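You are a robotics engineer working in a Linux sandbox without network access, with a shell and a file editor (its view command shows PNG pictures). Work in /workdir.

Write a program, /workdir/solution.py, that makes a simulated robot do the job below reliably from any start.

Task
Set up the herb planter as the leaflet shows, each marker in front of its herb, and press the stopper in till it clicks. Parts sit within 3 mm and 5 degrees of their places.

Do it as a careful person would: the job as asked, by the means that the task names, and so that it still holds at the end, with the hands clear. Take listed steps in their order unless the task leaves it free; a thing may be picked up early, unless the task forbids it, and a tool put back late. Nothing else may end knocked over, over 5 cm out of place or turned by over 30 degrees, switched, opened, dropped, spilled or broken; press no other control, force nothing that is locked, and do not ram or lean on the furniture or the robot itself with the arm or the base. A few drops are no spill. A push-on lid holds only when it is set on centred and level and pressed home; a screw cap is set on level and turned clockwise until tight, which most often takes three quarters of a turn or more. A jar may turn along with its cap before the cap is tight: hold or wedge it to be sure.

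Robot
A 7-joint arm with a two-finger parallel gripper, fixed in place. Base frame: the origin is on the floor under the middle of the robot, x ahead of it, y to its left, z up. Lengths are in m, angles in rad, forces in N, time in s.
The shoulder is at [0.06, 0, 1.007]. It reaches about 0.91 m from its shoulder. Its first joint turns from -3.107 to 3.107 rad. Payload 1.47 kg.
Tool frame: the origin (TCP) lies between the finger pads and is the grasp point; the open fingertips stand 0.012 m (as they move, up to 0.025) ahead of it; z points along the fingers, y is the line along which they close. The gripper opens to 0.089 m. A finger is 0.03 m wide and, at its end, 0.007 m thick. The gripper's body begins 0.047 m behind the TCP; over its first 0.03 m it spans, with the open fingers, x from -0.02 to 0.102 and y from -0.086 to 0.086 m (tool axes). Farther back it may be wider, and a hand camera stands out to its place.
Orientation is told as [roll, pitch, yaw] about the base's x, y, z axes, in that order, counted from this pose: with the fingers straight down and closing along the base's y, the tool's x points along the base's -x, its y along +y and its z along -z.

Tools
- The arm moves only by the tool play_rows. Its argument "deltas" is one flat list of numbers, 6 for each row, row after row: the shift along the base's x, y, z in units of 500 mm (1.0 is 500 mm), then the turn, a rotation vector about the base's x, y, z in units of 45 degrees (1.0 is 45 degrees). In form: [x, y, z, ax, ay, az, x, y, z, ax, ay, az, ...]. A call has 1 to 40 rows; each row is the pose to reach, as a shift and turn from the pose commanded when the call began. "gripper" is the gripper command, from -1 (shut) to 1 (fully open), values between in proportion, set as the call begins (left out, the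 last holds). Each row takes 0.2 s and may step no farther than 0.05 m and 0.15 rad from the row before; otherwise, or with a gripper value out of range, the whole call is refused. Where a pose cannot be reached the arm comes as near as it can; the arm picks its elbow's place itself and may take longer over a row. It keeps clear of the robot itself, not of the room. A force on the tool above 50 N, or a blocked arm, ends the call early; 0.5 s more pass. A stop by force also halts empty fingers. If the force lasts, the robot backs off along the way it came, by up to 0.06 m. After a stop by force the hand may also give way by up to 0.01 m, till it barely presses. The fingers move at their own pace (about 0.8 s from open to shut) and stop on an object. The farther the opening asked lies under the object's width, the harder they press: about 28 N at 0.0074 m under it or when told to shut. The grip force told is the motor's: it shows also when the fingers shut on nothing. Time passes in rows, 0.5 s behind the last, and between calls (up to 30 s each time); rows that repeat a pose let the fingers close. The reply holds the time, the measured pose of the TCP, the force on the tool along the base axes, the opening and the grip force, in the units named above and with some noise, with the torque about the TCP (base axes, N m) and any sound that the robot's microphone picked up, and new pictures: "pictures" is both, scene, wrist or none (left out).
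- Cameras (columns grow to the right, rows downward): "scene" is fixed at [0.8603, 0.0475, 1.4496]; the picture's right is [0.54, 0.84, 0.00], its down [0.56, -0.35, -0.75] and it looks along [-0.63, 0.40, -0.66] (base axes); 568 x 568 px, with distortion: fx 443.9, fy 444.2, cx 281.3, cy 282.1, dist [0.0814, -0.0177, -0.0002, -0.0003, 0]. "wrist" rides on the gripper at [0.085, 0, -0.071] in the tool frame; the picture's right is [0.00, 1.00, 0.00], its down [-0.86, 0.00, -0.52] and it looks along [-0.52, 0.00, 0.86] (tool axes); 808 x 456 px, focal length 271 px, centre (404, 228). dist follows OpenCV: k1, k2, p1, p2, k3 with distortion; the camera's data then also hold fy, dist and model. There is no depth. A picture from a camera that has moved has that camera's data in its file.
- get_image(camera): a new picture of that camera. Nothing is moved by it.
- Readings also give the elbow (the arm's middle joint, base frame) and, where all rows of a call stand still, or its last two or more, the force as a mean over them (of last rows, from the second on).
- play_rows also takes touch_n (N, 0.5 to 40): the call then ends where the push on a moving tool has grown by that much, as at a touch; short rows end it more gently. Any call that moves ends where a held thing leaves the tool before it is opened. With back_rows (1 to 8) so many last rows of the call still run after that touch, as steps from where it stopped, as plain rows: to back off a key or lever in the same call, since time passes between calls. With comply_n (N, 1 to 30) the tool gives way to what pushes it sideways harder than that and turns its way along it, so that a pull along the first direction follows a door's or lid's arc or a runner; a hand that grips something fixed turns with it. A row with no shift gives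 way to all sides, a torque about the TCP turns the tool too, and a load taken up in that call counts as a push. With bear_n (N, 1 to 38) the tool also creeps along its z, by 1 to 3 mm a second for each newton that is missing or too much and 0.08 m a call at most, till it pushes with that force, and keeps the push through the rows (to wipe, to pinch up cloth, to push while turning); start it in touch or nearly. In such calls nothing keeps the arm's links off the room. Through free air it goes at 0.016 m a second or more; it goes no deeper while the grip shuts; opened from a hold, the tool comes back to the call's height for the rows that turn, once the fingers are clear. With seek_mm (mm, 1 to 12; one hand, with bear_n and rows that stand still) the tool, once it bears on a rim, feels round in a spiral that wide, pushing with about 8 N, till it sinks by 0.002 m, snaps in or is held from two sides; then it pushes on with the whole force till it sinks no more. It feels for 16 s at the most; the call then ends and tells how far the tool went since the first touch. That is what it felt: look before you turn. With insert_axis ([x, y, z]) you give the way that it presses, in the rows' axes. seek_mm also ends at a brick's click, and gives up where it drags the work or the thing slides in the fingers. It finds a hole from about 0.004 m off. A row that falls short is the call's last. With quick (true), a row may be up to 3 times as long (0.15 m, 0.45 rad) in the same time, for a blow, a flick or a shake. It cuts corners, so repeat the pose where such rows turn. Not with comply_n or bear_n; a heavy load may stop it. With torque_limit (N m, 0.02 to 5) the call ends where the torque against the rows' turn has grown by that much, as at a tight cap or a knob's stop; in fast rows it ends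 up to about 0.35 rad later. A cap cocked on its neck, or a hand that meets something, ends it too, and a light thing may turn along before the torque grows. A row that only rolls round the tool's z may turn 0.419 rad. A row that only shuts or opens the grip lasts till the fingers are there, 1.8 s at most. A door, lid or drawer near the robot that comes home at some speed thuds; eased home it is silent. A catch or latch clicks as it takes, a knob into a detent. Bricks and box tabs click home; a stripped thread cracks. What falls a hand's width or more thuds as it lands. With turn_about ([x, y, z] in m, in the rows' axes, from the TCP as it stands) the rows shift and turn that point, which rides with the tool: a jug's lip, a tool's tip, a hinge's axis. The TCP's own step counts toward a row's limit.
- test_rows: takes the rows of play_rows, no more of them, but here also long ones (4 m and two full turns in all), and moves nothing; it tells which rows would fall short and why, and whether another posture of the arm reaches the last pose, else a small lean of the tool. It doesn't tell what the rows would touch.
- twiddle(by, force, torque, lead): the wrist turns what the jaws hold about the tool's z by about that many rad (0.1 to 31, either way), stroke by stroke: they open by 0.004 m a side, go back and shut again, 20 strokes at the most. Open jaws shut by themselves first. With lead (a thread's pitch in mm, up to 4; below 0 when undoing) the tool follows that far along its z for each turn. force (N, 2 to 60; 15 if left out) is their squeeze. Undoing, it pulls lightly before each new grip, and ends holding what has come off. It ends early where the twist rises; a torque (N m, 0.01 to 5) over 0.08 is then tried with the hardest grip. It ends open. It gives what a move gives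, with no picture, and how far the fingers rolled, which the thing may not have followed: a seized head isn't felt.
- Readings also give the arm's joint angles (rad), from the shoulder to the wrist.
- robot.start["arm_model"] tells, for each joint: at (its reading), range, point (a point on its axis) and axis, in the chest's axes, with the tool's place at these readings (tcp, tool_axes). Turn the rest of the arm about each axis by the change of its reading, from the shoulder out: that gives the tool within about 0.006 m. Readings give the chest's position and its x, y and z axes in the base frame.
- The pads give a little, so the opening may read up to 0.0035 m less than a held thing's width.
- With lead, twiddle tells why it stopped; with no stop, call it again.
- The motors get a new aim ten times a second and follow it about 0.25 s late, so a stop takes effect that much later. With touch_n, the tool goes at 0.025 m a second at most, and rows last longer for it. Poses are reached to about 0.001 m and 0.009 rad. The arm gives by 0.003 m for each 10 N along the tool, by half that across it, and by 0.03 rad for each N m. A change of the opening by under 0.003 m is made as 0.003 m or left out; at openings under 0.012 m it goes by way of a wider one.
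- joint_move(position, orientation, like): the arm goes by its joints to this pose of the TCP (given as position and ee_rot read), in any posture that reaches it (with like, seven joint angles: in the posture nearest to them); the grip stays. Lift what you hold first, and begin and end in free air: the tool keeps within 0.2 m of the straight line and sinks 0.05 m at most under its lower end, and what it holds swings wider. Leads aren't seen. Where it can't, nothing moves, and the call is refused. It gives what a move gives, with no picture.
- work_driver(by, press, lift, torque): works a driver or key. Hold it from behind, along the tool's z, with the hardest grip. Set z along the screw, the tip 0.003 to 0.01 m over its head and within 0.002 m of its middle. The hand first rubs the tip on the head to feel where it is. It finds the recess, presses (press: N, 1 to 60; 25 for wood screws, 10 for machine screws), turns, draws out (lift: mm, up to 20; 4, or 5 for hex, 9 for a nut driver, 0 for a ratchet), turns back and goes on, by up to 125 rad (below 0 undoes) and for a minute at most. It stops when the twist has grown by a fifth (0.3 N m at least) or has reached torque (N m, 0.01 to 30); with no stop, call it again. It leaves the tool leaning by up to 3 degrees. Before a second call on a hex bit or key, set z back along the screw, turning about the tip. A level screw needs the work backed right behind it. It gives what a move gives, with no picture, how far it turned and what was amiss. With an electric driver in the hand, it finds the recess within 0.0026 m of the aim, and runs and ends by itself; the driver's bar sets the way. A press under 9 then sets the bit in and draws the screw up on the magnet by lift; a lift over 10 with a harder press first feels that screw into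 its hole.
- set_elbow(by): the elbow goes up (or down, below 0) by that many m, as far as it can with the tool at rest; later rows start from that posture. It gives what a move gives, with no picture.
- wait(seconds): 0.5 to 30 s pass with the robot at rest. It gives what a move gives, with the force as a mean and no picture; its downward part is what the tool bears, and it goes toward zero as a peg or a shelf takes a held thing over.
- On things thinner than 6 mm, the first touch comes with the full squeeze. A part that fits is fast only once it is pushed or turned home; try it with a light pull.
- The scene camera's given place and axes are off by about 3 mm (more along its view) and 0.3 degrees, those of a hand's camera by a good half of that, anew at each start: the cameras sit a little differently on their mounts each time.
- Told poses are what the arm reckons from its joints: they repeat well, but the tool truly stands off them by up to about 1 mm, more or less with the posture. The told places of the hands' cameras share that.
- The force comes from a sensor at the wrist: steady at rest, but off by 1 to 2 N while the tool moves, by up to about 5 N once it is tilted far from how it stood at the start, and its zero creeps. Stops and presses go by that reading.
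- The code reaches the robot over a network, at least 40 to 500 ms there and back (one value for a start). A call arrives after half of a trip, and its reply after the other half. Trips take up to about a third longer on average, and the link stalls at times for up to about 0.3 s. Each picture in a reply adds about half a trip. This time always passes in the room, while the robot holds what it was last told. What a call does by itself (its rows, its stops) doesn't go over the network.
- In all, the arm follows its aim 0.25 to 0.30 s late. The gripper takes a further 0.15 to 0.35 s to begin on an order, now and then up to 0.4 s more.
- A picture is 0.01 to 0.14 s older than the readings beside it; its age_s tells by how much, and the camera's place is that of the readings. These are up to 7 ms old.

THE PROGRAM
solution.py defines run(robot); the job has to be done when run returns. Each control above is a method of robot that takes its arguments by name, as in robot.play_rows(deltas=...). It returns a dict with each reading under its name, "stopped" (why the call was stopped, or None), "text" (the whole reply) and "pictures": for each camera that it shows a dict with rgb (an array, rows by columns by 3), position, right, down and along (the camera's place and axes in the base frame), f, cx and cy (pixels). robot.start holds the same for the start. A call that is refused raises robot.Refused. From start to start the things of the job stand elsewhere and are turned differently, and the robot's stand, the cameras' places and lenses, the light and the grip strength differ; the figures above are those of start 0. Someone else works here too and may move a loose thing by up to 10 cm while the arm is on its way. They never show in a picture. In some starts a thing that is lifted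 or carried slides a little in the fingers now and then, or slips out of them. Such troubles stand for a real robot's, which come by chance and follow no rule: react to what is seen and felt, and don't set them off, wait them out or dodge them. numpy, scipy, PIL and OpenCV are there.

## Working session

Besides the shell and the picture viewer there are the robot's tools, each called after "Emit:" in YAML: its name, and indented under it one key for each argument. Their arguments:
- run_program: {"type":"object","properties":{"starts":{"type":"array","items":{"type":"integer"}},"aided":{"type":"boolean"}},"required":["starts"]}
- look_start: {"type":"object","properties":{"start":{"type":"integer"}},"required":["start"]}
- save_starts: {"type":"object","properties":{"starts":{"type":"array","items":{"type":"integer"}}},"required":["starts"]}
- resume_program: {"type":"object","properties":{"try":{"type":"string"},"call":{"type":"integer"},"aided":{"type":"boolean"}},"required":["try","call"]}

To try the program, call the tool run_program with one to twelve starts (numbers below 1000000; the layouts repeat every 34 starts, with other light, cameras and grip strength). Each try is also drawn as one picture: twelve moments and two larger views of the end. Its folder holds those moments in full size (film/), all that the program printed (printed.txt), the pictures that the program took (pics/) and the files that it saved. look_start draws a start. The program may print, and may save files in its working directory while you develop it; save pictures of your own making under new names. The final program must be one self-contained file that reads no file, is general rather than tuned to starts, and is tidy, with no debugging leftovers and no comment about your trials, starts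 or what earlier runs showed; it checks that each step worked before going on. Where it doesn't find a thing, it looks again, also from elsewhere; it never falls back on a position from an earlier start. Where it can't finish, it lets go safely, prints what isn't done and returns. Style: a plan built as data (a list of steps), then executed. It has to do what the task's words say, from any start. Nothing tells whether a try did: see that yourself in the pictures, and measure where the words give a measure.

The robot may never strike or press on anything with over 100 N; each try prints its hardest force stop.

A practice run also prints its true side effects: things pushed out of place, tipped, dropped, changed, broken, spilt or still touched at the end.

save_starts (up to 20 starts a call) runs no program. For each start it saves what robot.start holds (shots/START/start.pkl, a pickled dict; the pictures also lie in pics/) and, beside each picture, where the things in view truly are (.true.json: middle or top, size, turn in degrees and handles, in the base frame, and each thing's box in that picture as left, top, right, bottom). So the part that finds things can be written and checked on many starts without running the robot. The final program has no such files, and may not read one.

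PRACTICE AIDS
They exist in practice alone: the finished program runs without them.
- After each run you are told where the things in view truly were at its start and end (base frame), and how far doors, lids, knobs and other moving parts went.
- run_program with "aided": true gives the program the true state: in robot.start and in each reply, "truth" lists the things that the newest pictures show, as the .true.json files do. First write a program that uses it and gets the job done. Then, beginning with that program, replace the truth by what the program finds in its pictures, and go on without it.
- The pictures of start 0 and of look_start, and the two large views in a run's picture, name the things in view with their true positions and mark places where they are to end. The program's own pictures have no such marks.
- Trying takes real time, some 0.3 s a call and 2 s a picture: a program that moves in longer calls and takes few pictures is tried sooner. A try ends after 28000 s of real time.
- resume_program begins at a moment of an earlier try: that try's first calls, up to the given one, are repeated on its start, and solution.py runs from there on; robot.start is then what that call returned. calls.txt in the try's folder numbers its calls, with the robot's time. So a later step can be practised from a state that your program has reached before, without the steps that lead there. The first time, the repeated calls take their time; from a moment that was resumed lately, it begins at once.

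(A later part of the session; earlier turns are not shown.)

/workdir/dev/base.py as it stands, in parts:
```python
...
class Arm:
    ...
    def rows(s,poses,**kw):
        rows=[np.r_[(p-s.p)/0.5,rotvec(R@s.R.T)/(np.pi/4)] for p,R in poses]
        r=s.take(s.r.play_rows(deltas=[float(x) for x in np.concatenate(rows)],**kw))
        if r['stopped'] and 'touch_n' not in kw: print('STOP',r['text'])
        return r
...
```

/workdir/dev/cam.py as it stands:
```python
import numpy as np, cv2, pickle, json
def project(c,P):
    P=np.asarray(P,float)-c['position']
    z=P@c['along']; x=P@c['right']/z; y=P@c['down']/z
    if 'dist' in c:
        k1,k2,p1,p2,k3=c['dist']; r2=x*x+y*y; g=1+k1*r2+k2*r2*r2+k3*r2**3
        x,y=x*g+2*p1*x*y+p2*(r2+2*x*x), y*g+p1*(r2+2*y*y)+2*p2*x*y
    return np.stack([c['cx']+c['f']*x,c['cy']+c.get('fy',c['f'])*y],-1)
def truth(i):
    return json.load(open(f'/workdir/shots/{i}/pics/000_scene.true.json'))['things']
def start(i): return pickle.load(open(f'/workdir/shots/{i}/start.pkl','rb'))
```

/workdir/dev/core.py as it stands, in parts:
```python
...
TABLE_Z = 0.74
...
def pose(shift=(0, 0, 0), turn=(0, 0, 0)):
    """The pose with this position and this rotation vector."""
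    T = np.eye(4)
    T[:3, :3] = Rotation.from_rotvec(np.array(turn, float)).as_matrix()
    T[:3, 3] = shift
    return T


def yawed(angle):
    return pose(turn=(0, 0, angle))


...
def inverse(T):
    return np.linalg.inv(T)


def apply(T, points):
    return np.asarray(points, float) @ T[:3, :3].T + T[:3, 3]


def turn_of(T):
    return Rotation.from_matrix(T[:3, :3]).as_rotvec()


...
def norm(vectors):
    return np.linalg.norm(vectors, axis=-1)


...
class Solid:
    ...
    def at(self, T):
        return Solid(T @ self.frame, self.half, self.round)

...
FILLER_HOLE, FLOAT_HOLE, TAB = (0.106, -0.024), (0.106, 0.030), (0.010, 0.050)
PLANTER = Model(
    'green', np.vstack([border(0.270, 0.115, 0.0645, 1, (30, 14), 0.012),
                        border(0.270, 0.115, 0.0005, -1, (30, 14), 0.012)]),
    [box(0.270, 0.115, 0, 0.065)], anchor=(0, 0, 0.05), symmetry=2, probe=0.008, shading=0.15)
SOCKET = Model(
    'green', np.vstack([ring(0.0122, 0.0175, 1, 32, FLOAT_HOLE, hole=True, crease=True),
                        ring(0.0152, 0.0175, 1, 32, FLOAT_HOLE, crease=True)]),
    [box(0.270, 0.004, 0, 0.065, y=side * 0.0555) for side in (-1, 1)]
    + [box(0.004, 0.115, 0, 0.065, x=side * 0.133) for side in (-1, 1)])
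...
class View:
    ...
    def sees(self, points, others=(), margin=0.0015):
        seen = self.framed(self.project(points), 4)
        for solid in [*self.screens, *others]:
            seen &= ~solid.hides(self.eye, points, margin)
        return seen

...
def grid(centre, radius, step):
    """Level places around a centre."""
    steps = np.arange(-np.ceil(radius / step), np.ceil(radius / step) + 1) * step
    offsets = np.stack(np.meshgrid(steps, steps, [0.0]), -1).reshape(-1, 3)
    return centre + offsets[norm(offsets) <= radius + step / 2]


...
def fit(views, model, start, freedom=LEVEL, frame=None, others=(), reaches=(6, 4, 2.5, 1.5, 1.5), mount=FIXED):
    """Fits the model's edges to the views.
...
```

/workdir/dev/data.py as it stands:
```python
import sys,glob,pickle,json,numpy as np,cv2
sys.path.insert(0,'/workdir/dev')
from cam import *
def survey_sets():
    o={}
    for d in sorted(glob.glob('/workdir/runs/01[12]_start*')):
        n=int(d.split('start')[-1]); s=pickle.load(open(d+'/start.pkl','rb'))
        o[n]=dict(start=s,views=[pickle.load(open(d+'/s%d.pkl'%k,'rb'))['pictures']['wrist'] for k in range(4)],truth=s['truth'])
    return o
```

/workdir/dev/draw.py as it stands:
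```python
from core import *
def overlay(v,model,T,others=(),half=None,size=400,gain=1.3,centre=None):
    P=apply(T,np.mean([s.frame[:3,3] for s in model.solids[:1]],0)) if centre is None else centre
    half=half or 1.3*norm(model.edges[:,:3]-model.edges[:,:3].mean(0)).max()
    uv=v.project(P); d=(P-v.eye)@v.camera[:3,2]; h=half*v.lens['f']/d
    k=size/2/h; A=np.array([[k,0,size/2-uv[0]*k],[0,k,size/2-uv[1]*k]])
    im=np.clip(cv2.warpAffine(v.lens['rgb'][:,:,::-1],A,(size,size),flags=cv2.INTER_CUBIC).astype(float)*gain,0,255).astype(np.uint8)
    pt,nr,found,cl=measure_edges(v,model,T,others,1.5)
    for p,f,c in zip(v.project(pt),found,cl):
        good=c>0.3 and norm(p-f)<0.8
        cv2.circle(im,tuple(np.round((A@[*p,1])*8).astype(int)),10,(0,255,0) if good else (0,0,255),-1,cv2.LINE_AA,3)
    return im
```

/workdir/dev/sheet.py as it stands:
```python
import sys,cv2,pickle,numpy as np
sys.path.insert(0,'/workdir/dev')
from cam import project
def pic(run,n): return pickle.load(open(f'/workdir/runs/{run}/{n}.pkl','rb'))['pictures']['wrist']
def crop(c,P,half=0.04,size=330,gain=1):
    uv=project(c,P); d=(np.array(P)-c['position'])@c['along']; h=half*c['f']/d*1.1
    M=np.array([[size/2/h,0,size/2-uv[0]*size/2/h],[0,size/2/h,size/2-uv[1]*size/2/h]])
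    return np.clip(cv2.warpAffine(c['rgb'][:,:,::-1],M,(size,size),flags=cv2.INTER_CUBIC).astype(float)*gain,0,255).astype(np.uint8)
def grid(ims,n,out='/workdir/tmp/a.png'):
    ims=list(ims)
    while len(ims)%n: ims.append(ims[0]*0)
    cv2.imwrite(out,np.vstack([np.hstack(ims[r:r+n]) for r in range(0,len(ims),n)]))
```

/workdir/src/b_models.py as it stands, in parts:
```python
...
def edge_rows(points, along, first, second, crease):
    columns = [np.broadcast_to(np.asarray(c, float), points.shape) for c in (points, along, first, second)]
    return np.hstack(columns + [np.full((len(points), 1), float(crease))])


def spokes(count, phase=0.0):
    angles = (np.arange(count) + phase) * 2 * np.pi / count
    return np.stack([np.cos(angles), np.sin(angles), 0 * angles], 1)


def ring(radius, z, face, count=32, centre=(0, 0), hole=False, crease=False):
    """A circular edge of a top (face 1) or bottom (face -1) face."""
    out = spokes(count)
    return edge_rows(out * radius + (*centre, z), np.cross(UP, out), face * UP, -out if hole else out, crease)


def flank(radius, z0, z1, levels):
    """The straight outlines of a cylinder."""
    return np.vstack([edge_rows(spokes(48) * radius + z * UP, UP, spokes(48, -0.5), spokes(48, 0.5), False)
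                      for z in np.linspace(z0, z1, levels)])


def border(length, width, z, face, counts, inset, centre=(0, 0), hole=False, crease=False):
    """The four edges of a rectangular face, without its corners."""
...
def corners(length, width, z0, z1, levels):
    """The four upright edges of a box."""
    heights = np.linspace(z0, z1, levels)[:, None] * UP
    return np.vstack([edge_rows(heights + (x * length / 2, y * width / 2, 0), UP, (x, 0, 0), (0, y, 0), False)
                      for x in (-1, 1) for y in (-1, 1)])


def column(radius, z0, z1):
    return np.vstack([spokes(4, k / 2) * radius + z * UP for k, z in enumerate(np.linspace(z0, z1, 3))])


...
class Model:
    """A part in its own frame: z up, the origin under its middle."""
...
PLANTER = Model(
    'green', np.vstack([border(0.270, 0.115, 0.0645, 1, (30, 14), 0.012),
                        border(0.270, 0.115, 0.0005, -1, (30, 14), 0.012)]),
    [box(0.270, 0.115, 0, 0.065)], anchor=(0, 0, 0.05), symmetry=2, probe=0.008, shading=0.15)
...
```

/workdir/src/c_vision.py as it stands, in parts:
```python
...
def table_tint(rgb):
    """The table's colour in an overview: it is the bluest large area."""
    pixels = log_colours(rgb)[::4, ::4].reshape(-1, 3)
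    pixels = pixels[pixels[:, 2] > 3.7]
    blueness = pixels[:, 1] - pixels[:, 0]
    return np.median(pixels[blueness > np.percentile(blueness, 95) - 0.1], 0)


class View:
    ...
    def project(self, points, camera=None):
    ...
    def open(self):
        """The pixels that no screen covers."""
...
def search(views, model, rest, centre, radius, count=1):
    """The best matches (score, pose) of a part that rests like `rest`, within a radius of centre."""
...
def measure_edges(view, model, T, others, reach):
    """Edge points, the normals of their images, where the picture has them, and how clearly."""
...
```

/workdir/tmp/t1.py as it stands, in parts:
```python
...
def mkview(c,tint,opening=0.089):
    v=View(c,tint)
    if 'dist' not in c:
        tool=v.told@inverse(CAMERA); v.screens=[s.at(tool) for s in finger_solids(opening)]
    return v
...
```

View /workdir/tmp/a.png

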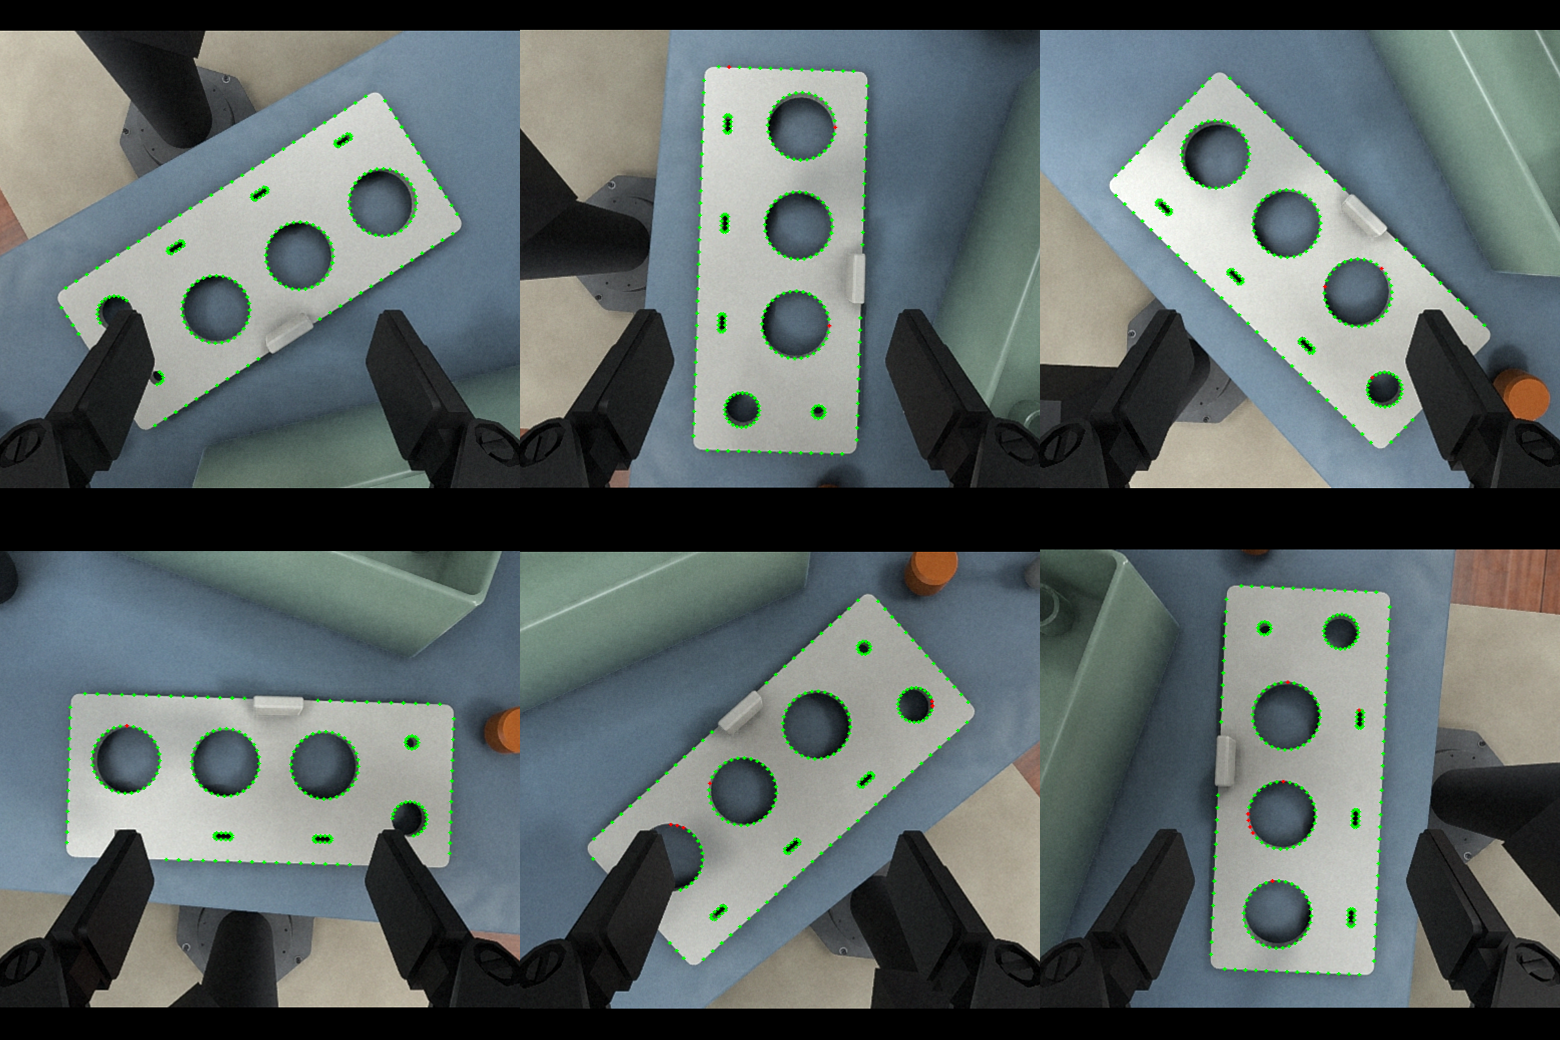

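```bash
cd /workdir && cat > tmp/t4.py <<'E'
from t1 import *
from draw import *
from sheet import pic,grid as sgrid
np.set_printoptions(precision=2,suppress=True,linewidth=200)
tr={t['name']:t for t in truth(2)}
mount=pickle.load(open('tmp/mount2.pkl','rb'))
tint=np.median([table_tint(pic('005_start2','deck%d'%i)['rgb']) for i in range(1,12)],0)
def V(run,n):
    v=mkview(pic(run,n),tint); v.camera=v.told@mount; return v
if __name__=='__main__':
  views=[V('007_start2','pl%d'%i) for i in range(1,8)]
  t=tr['green herb planter']; print(t)
  s,T=search(views[:3],PLANTER,pose((0,0,TABLE_Z)),np.array(t['centre']),0.1)[0]
  F=fit(views,PLANTER,T,(0.01,0.01,0.001,1e-5,1e-5,0.1)); print(s,F.pose[:3,3]*1000,np.degrees(turn_of(F.pose)),F.quality)
  for v in views:
    f=fit([v],PLANTER,F.pose); print(f.pose[:3,3]*1000,np.degrees(turn_of(f.pose)),'q %.2f'%f.quality,f.points,end=' | ')
    for a in (0,np.pi):
        g=fit([v],SOCKET,f.pose@yawed(a),(0.001,0.001,1e-5,1e-5,1e-5,1e-5),reaches=(2,1.5,1.5)); print('sock %.2f %d'%(g.quality,g.points),(inverse(f.pose@yawed(a))@g.pose)[:2,3]*1000,end=' ')
    print()
  sgrid([overlay(v,PLANTER,F.pose,size=520,gain=1) for v in views[:3]]+[overlay(v,SOCKET,F.pose,size=520,half=0.04,centre=apply(F.pose,(*FLOAT_HOLE,0.0175))) for v in views[:3]],3)
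E
dev/py tmp/t4.py
```

```text
{'name': 'green herb planter', 'centre': [0.464, 0.469, 0.772], 'size': [0.27, 0.115, 0.065], 'yaw': -60.0, 'tilt': 0, 'foot_top_z': [0.74, 0.805], 'box': [207, 228, 352, 331]}
0.9676481650549285 [462.62 469.59 738.06] [  0.     0.   119.89] 0.7383702
[462.62 468.5  738.06] [  0.    0.  119.9] q 0.73 85 | sock 0.38 64 [-0.53  0.04] sock 0.63 64 [ 0.57 -0.03] 
[462.59 469.39 738.06] [  0.     0.   119.84] q 1.00 64 | sock 0.00 0 [0. 0.] sock 0.67 64 [ 0.73 -0.63] 
[463.37 468.46 738.06] [  0.     0.   119.72] q 0.74 70 | sock 0.29 64 [0.22 0.14] sock 0.69 64 [0.19 0.01] 
[462.7  469.45 738.06] [  0.     0.   119.85] q 1.00 64 | sock 0.33 64 [ 0.11 -0.26] sock 0.00 0 [0. 0.] 
[463.   469.34 738.06] [  0.     0.   119.89] q 0.80 81 | sock 0.40 64 [ 0.25 -0.41] sock 0.57 64 [-0.44 -0.05] 
[463.52 470.26 738.06] [  0.     0.   119.61] q 0.85 47 | sock 0.41 50 [0.06 0.1 ] sock 0.60 64 [-0.34 -0.35] 
[462.71 469.95 738.06] [  0.     0.   119.83] q 0.76 29 | sock 0.00 0 [0. 0.] sock 0.55 64 [0.26 0.23] 
```

View /workdir/tmp/a.png

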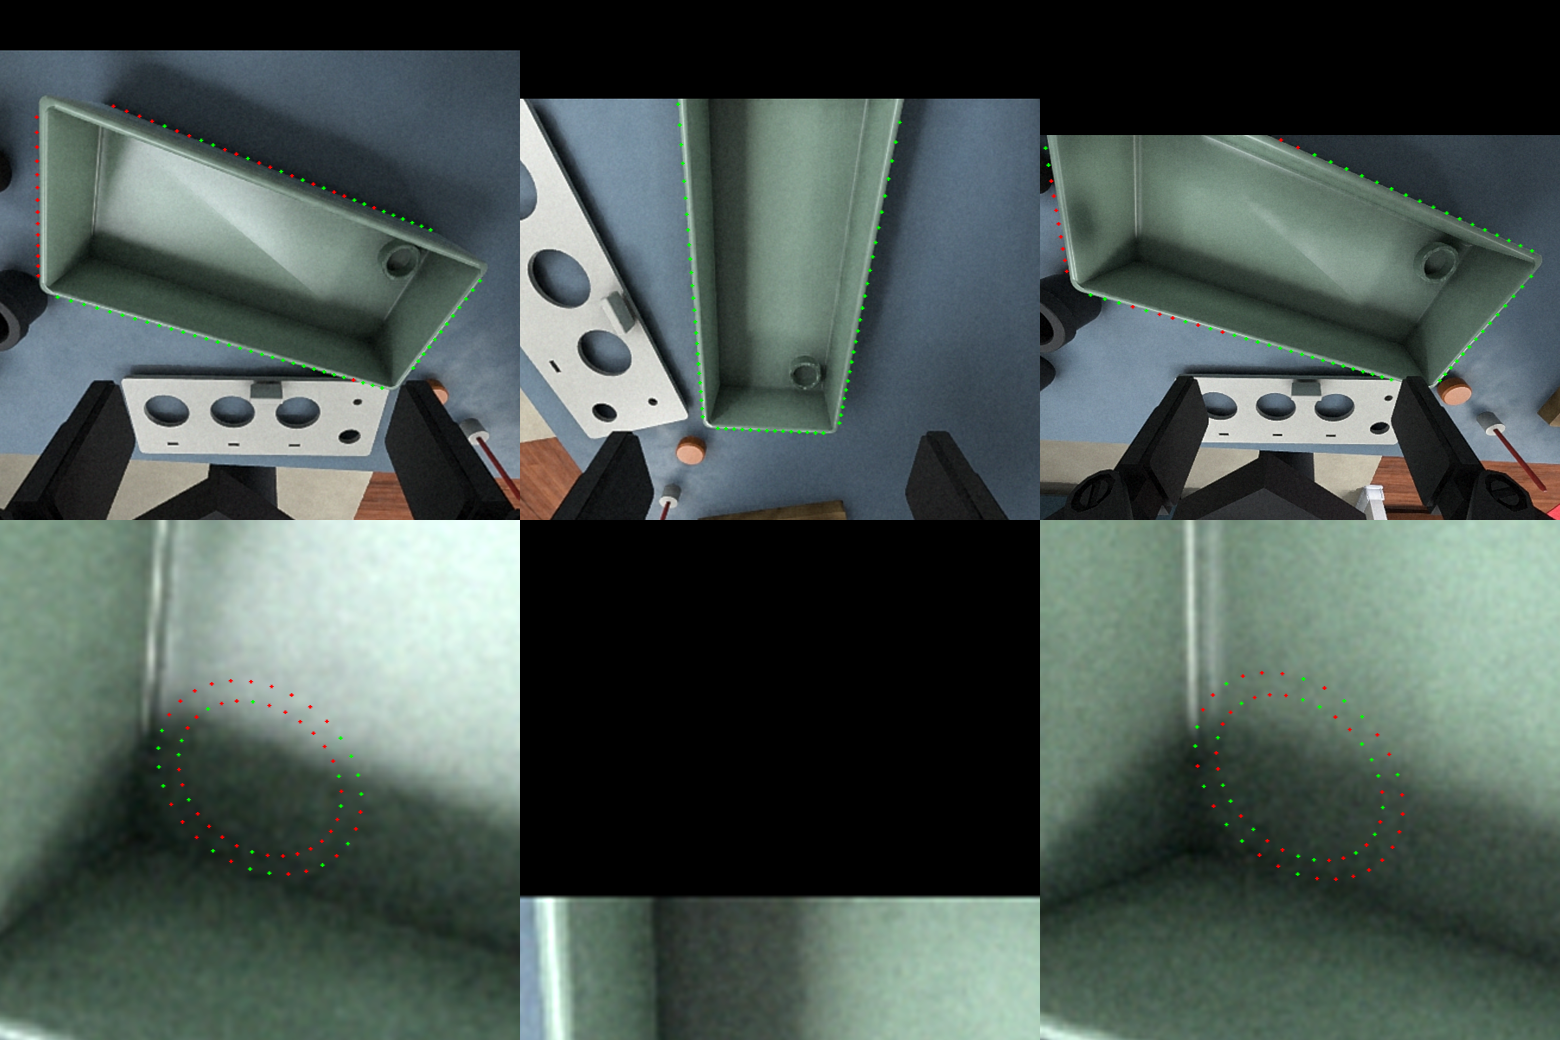

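```bash
cd /workdir && cat > tmp/t5.py <<'E'
from t4 import *
views=[V('007_start2','pl%d'%i) for i in range(1,8)]
T=pose((0.463,0.4695,0.7392),(0,0,np.radians(-60.15)))
def P(L,W,H,Lb,Wb): return Model('green', np.vstack([border(L,W,H, 1, (30, 14), 0.012),border(Lb,Wb, 0.0005, -1, (30, 14), 0.012)]),[box(0.270, 0.115, 0, 0.065)], shading=0.15)
def rms(m,T):
    f=fit(views,m,T,reaches=(4,2.5,1.5)); e=[]
    for v in views:
        pt,nr,found,cl=measure_edges(v,m,f.pose,(),2.5); e.append(((v.project(pt)-found)*nr).sum(1))
    e=np.concatenate(e); return np.sqrt(np.minimum(e**2,1.5).mean()),f
best=np.array([0.270,0.115,0.0645,0.270,0.115]); b,f=rms(P(*best),T)
for step in (0.001,0.0005,0.00025):
  for rep in range(3):
    for k in range(5):
        for s in (-1,1):
            c=best.copy(); c[k]+=s*step; r,g=rms(P(*c),T)
            if r<b: b,best,f=r,c,g
  print(step,best*1000,b,f.pose[:3,3]*1000,np.degrees(turn_of(f.pose)),f.quality)
m=P(*best)
for v in views:
    g=fit([v],m,f.pose); print(g.pose[:3,3]*1000,np.degrees(turn_of(g.pose)),'q %.2f'%g.quality,g.points)
from sheet import crop
c=apply(f.pose,(*FLOAT_HOLE,0.0175))
sgrid([overlay(v,SOCKET,f.pose,size=390,half=0.03,centre=c,gain=1.6) for v in views[:3]+views[4:5]]+[crop(dict(v.lens,position=v.eye),c,0.028,390,1.6) for v in views[:3]+views[4:5]],4)
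E
dev/py tmp/t5.py
```

```text
0.001 [268.  114.   64.5 270.  113. ] 0.5960724637065522 [463.03 469.44 739.2 ] [  0.     0.   -60.15] 0.8328519
0.0005 [267.5 114.   64.5 270.  113.5] 0.5874740225808022 [463.02 469.34 739.2 ] [  0.     0.   -60.11] 0.80797756
0.00025 [267.75 114.25  64.25 269.75 113.5 ] 0.5739800179439701 [463.   469.24 739.2 ] [  0.     0.   -60.11] 0.8193234
[463.03 469.41 739.2 ] [  0.     0.   -60.19] q 0.99 86
[462.75 469.09 739.2 ] [  0.     0.   -60.15] q 1.00 65
[463.36 468.98 739.2 ] [  0.     0.   -60.25] q 0.87 70
[462.53 469.73 739.2 ] [  0.     0.   -60.18] q 1.00 64
[463.23 469.3  739.2 ] [  0.     0.   -60.11] q 0.87 82
[464.35 469.74 739.2 ] [  0.     0.   -60.46] q 0.85 47
[463.1  469.43 739.2 ] [  0.    0.  -60.2] q 0.76 29
```

View /workdir/tmp/a.png

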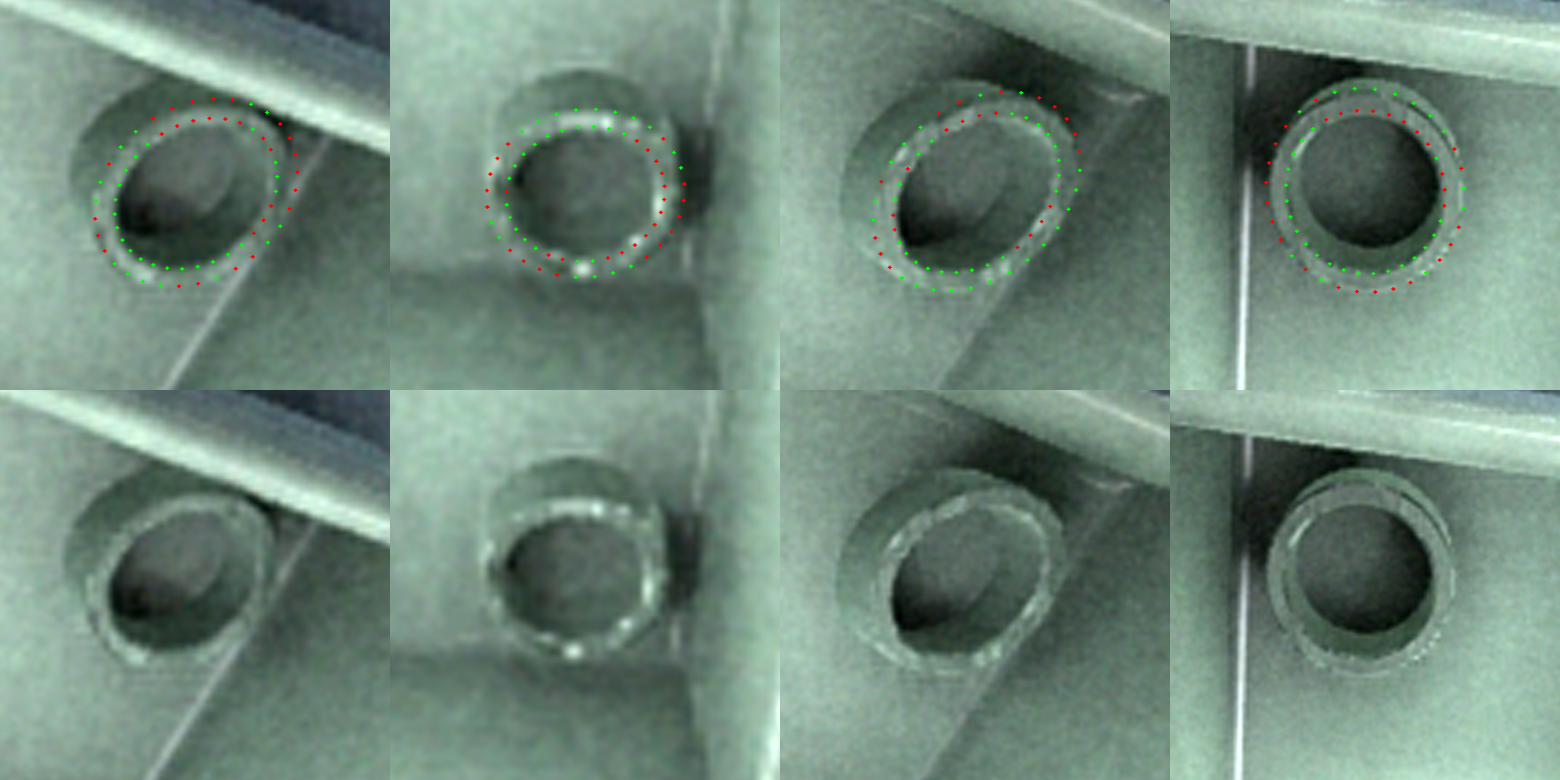

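```bash
cd /workdir && python3 - <<'E'
s=open('src/b_models.py').read()
s=s.replace('''def column(radius''','''def rounded(rows, radius):
    """The same square edges, rounded off."""
    def normal(angle):
        return np.cos(angle) * rows[:, 6:9] + np.sin(angle) * rows[:, 9:12]

    centres = rows[:, :3] - radius * (rows[:, 6:9] + rows[:, 9:12])
    return np.vstack([edge_rows(centres + radius * normal(a), rows[:, 3:6], normal(a - np.pi / 12),
                                normal(a + np.pi / 12), False) for a in np.radians((15, 45, 75))])


def column(radius''')
s=s.replace("""    'green', np.vstack([border(0.270, 0.115, 0.0645, 1, (30, 14), 0.012),
                        border(0.270, 0.115, 0.0005, -1, (30, 14), 0.012)]),""","""    'green', rounded(np.vstack([border(0.270, 0.115, 0.065, 1, (30, 14), 0.012),
                                border(0.270, 0.115, 0, -1, (30, 14), 0.012)]), 0.002),""")
open('src/b_models.py','w').write(s)
E
cat src/[a-c]_*.py > dev/core.py; cat > tmp/t5.py <<'E'
from t4 import *
views=[V('007_start2','pl%d'%i) for i in range(1,8)]
T=pose((0.463,0.4695,0.7392),(0,0,np.radians(-60.15)))
f=fit(views,PLANTER,T,(0.01,0.01,0.001,1e-5,1e-5,0.1)); print(f.pose[:3,3]*1000,f.quality)
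for v in views:
    g=fit([v],PLANTER,f.pose); print(g.pose[:3,3]*1000,np.degrees(turn_of(g.pose)),'q %.2f'%g.quality,g.points)
def rim(v,T):
    best=[]
    for c in grid(np.array([*FLOAT_HOLE,0.0175]),0.002,0.001):
        P=apply(T,np.stack([c+spokes(32)*r for r in (0.0135,0.0100)]))
        ok=v.sees(P,[s.at(T) for s in SOCKET.solids],0).all(0)
        if ok.mean()<0.9: return np.nan
        b=cv2.remap(v.colours[...,2],v.project(P).astype(np.float32),None,cv2.INTER_LINEAR)
        best.append((b[0]-b[1])[ok].mean())
    return max(best)
print([(round(rim(v,f.pose),3),round(rim(v,f.pose@yawed(np.pi)),3)) for v in views])
for n,d in survey_sets().items():
    tint=np.median([table_tint(c['rgb']) for c in d['views']],0)
    views=[mkview(c,tint) for c in d['views']]
    t=d['truth'][0]; T=pose((*t['centre'][:2],TABLE_Z),(0,0,np.radians(t['yaw'])))
    o=[]
    for v in views:
        g=fit([v],PLANTER,T)
        o.append('%.2f %6.3f %6.3f'%(g.quality,rim(v,g.pose),rim(v,g.pose@yawed(np.pi))))
    print(n,' | '.join(o))
E
dev/py tmp/t5.py
```

```text
[462.61 469.56 738.87] 0.76850903
[462.75 468.76 738.87] [  0.     0.   -60.15] q 0.86 85
[462.58 469.46 738.87] [  0.     0.   -60.16] q 1.00 64
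[463.35 468.38 738.87] [  0.     0.   -60.19] q 0.80 70
[462.72 469.38 738.87] [  0.     0.   -60.16] q 1.00 64
[463.09 469.23 738.87] [  0.     0.   -60.07] q 0.83 82
[463.66 470.21 738.87] [  0.     0.   -60.42] q 0.85 47
[462.97 469.91 738.87] [  0.    0.  -60.2] q 0.79 29
[(np.float32(0.5), np.float32(0.067)), (np.float32(0.412), nan), (np.float32(0.548), np.float32(0.029)), (nan, np.float32(0.001)), (np.float32(0.636), np.float32(0.064)), (np.float32(0.679), nan), (np.float32(0.787), nan)]
34 0.72    nan    nan | 0.95  0.295    nan | 1.00    nan -0.024 | 0.00    nan    nan
35 0.83    nan    nan | 0.96    nan    nan | 1.00    nan -0.085 | 0.13    nan    nan
36 0.62    nan    nan | 0.93    nan  0.005 | 0.76    nan  0.031 | 0.00    nan    nan
37 0.65    nan    nan | 0.64  0.239    nan | 1.00    nan -0.021 | 0.00    nan    nan
50 0.82    nan    nan | 0.88  0.257    nan | 1.00  0.359    nan | 0.00    nan    nan
60 0.81    nan    nan | 0.86    nan  0.049 | 1.00    nan -0.075 | 0.00    nan    nan
61 0.91    nan    nan | 0.79    nan  0.003 | 0.95    nan -0.022 | 0.00    nan    nan
64 0.63    nan    nan | 0.59    nan  0.007 | 0.65    nan    nan | 0.00    nan    nan
65 0.75    nan    nan | 0.83    nan  0.051 | 1.00    nan -0.050 | 0.00    nan    nan
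66 0.91    nan    nan | 0.62    nan  0.048 | 0.79    nan -0.057 | 0.00    nan    nan
```

```bash
cd /workdir && cat > tmp/t6.py <<'E'
from t4 import *
ims=[]
TT=truth(2)
for key,name in (('float','water level float'),('stop','filler stopper'),('neck','filler neck'),('mark','basil marker'),('cup','planting cup'),('bas','purple basil seedling'),('thy','golden thyme seedling')):
    views=[V('007_start2',key+str(i)) for i in range(7) if os.path.exists('runs/007_start2/%s%d.pkl'%(key,i))]
    tip=(views[0].told@inverse(CAMERA))[:3,3]
    cands=[t for t in TT if (t['name']==name or key=='mark' and t['name'].endswith('marker'))]
    t=min(cands,key=lambda t:norm(np.array(t['centre'][:2])-tip[:2])); m=M[t['name']]
    z=0.7392+(0.004 if key=='mark' else 0)
    s,T=search(views,m,pose((0,0,z)),np.array(t['centre']),0.03)[0]
    F=fit(views,m,T,(0.01,0.01,0.001,1e-5,1e-5,0.1 if m.symmetry else 0))
    print(t['name'],t['centre'],t['yaw'],'s %.2f'%s,F.pose[:3,3]*1000,np.degrees(turn_of(F.pose)[2]).round(1),'q %.2f'%F.quality)
    for v in views:
        g=fit([v],m,F.pose,(0.01,0.01,1e-5,1e-5,1e-5,0.1 if m.symmetry else 0))
        print('   ',(g.pose[:2,3]-F.pose[:2,3])*1000,'q %.2f %d'%(g.quality,g.points),end='')
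    print()
    ims+=[overlay(v,m,F.pose,size=260,gain=1.5) for v in views[:6]]
sgrid(ims,6)
E
dev/py tmp/t6.py
```

```text
water level float [0.51, 0.154, 0.784] -23.0 s 0.81 [508.25 154.65 738.81] 0.0 q 0.88
    [ 0.11 -0.09] q 0.96 76    [ 0.05 -0.08] q 0.88 72    [-0.05  0.24] q 0.95 77    [ 0.04 -0.2 ] q 0.96 77    [-0.11  0.19] q 0.94 77    [-0.18 -0.01] q 0.87 77    [0.2  0.23] q 0.95 76
filler stopper [0.497, 0.24, 0.749] 40.0 s 0.89 [495.75 240.19 738.76] 0.0 q 0.80
    [-0.05 -0.08] q 0.74 74    [ 0.16 -0.2 ] q 0.82 76    [-0.12  0.07] q 0.89 75    [ 0.33 -0.13] q 0.80 74    [-0.02  0.05] q 0.89 74    [-0.02  0.27] q 0.84 75
filler neck [0.684, 0.112, 0.752] -144.0 s 0.81 [682.6  112.49 737.86] 0.0 q 0.78
    [ 0.07 -0.49] q 0.93 91    [ 0.38 -0.09] q 0.76 85    [-0.33 -0.02] q 0.74 92    [0.11 0.07] q 0.98 92    [-0.38  0.41] q 0.85 92    [-0.23 -0.08] q 0.93 92    [0.52 0.24] q 0.88 93
basil marker [0.599, 0.127, 0.762] 45.0 s 0.78 [597.91 126.84 742.53] 45.1 q 0.68
    [-0.1   0.32] q 0.75 55    [0.03 0.  ] q 0.80 55    [-0.62  0.  ] q 0.73 55    [-0.04  0.08] q 0.80 55    [-0.03 -0.29] q 0.76 55    [-0.64 -0.47] q 0.64 55    [-0.28 -0.4 ] q 0.56 55
planting cup [0.155, 0.569, 0.766] -141.0 s 0.74 [153.88 569.25 738.48] 0.0 q 0.70
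    [-0.12 -0.06] q 0.83 87    [0.27 0.24] q 0.98 53    [-0.32  0.1 ] q 0.76 94    [ 0.16 -0.08] q 0.80 89    [-0.51 -0.31] q 0.61 93    [0.18 0.29] q 0.78 98
purple basil seedling [0.148, 0.675, 0.791] 36.0 s 0.60 [146.64 675.41 738.8 ] 0.0 q 0.93
    [ 0.11 -0.16] q 1.00 30    [0. 0.] q 0.00 0    [-0.13 -0.18] q 1.00 38    [ 0.1  -0.09] q 1.00 34    [ 0.03 -0.11] q 1.00 34    [0.24 0.35] q 0.84 44
golden thyme seedling [0.063, 0.579, 0.791] -3.0 s 0.52 [ 62.1  579.09 739.  ] 0.0 q 0.92
    [ 0.16 -0.16] q 1.00 29    [0. 0.] q 0.00 0    [-0.22  0.05] q 0.95 37    [ 0.18 -0.1 ] q 0.97 34    [ 0.33 -0.19] q 0.94 36    [0.03 0.37] q 0.84 44
```

View /workdir/tmp/a.png

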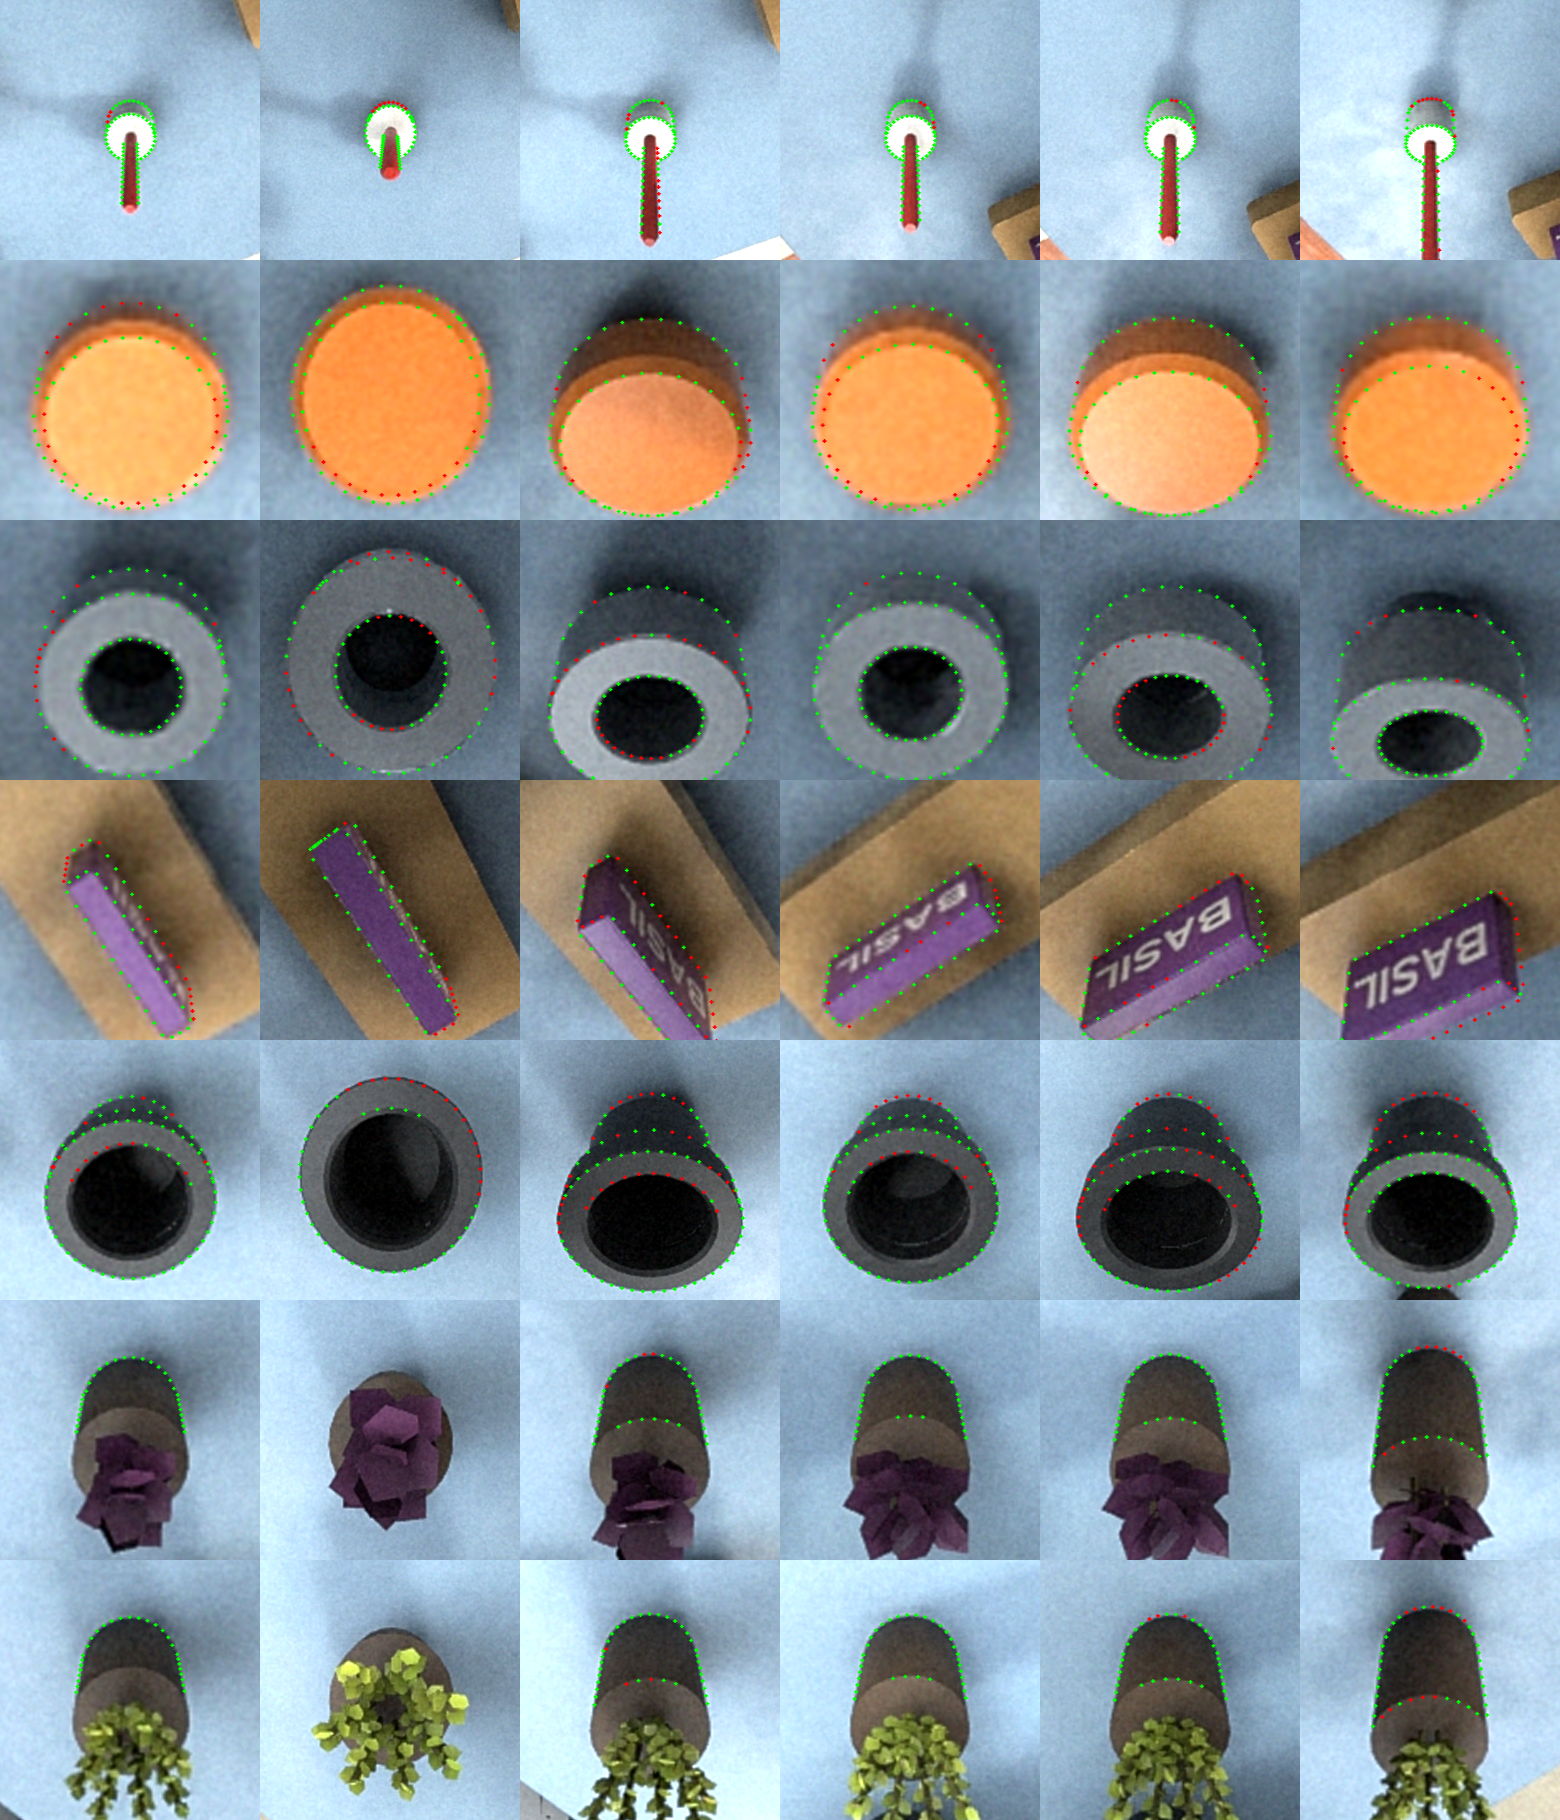

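```bash
cd /workdir && cat > tmp/t7.py <<'E'
from t4 import *
TT=truth(2)
print([(t['name'],t['size'],t['foot_top_z']) for t in TT])
def tune(views,make,p0,T,sym=False,steps=(0.0006,0.0003,0.00015),fr=None):
    fr=fr or (0.01,0.01,1e-5,1e-5,1e-5,0.1 if sym else 0)
    def rms(p):
        m=make(*p); e=[]
        for v in views:
            f=fit([v],m,T,(0.0003,0.0003,1e-5,1e-5,1e-5,0),reaches=(2,1.5))
            pt,nr,found,cl=measure_edges(v,m,f.pose,(),2.5); e.append(((v.project(pt)-found)*nr).sum(1))
        e=np.concatenate(e); return np.sqrt(np.minimum(e**2,1.0).mean())
    T=fit(views,make(*p0),T,fr).pose
    best=np.array(p0); b=rms(best); print('  start',b)
    for step in steps:
      for rep in range(2):
        for k in range(len(best)):
            for s in (-1,1):
                c=best.copy(); c[k]+=s*step; r=rms(c)
                if r<b: b,best=r,c
      T=fit(views,make(*best),T,fr).pose; b=rms(best)
    print(best*1000,b,T[:3,3]*1000); return make(*best),T
def VV(key): return [V('007_start2',key+str(i)) for i in range(7) if os.path.exists('runs/007_start2/%s%d.pkl'%(key,i))]
z=0.73885; ims=[]
def show(vs,r): ims.extend(overlay(v,*r,size=260,gain=1.5) for v in vs[:6])
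vs=VV('neck'); show(vs,tune(vs,lambda R,H,r,h,Rb:Model('grey',np.vstack([ring(R,H,1,40,crease=True),ring(Rb,h,-1),flank(R,0.013,0.021,3),ring(r,H,1,hole=True,crease=True)]),NECK.solids),[0.0168,0.024,0.0089,0.010,0.0168],pose((0.6826,0.1125,z))))
vs=VV('stop'); show(vs,tune(vs,lambda R,H,r,H2,h:Model('grey',np.vstack([ring(R,H,1,40),ring(R,h,-1),flank(R,0.008,0.015,3),ring(r,H2,1,crease=True)]),STOPPER.solids),[0.016,0.017,0.0142,0.019,0.006],pose((0.49575,0.2402,z))))
vs=VV('mark'); show(vs,tune(vs,lambda L,W,H,h:Model('grey',np.vstack([border(L,W,H,1,(12,3),0.0015,crease=True),border(L,W,h,-1,(12,3),0.0015),corners(L,W,0.017,0.033,5)]),[box(0.038,0.006,0.014,0.035)],shading=0.4),[0.040,0.007,0.036,0.014],pose((0.5979,0.1268,z+0.004),(0,0,np.radians(45.1))),True))
vs=VV('cup'); show(vs,tune(vs,lambda R,H,h,rb,r,ri:Model('grey',np.vstack([ring(R,H,1,48,crease=True),ring(R,h,-1),ring(rb,0,-1),flank(R,0.043,0.049,2),flank(r,0.005,0.035,6),ring(ri,H,1,hole=True,crease=True)]),CUP.solids),[0.0275,0.052,0.040,0.0218,0.023,0.021],pose((0.1539,0.5692,z))))
sgrid(ims,6)
vs=[V('005_start2','deck%d'%i) for i in range(1,12)]
D=fit(vs,DECK,pose((0.3352,0.3284,0.739),(0,0,np.radians(-41.87)))).pose
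tune(vs,lambda x,y,L,W,H:Model('grey',np.vstack([border(L,W,H,1,(10,3),0.002,(x,y),crease=True)]),[]),[0.010,0.050,0.031,0.007,0.0335],D,fr=FIXED,steps=(0.001,0.0005))
E
dev/py tmp/t7.py
```

```text
[('green herb planter', [0.27, 0.115, 0.065], [0.74, 0.805]), ('water level float', [0.022, 0.022, 0.089], [0.74, 0.829]), ('planter deck', [0.27, 0.115, 0.034], [0.74, 0.774]), ('planting cup', [0.056, 0.053, 0.052], [0.74, 0.792]), ('rosemary seedling', [0.036, 0.036, 0.102], [0.74, 0.842]), ('rosemary marker', [0.04, 0.007, 0.036], [0.744, 0.78]), ('planting cup', [0.056, 0.053, 0.052], [0.74, 0.792]), ('purple basil seedling', [0.036, 0.036, 0.102], [0.74, 0.842]), ('basil marker', [0.04, 0.007, 0.036], [0.744, 0.78]), ('planting cup', [0.056, 0.053, 0.052], [0.74, 0.792]), ('golden thyme seedling', [0.036, 0.036, 0.102], [0.74, 0.842]), ('thyme marker', [0.04, 0.007, 0.036], [0.744, 0.78]), ('filler neck', [0.034, 0.032, 0.025], [0.74, 0.765]), ('filler stopper', [0.032, 0.032, 0.019], [0.74, 0.759]), ('marker holder', [0.04, 0.2, 0.018], [0.74, 0.758])]
  start 0.4903565142715611
[16.65 24.    8.9   8.8  16.8 ] 0.4641592057795136 [682.59 112.5  738.85]
  start 0.5381694276649777
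[15.85 16.55 14.05 19.3   6.  ] 0.5047338903990329 [495.77 240.24 738.85]
  start 0.6158444056237363
[39.1  6.7 35.4 14. ] 0.4975947604264606 [597.81 126.88 742.85]
  start 0.6669372977367565
[27.5  52.   39.85 20.45 23.45 20.4 ] 0.5228224766686358 [153.83 569.34 738.85]
  start 0.4480137954725317
[10.  50.  31.   7.5 33. ] 0.4114290289432194 [335.18 328.37 739.  ]
```

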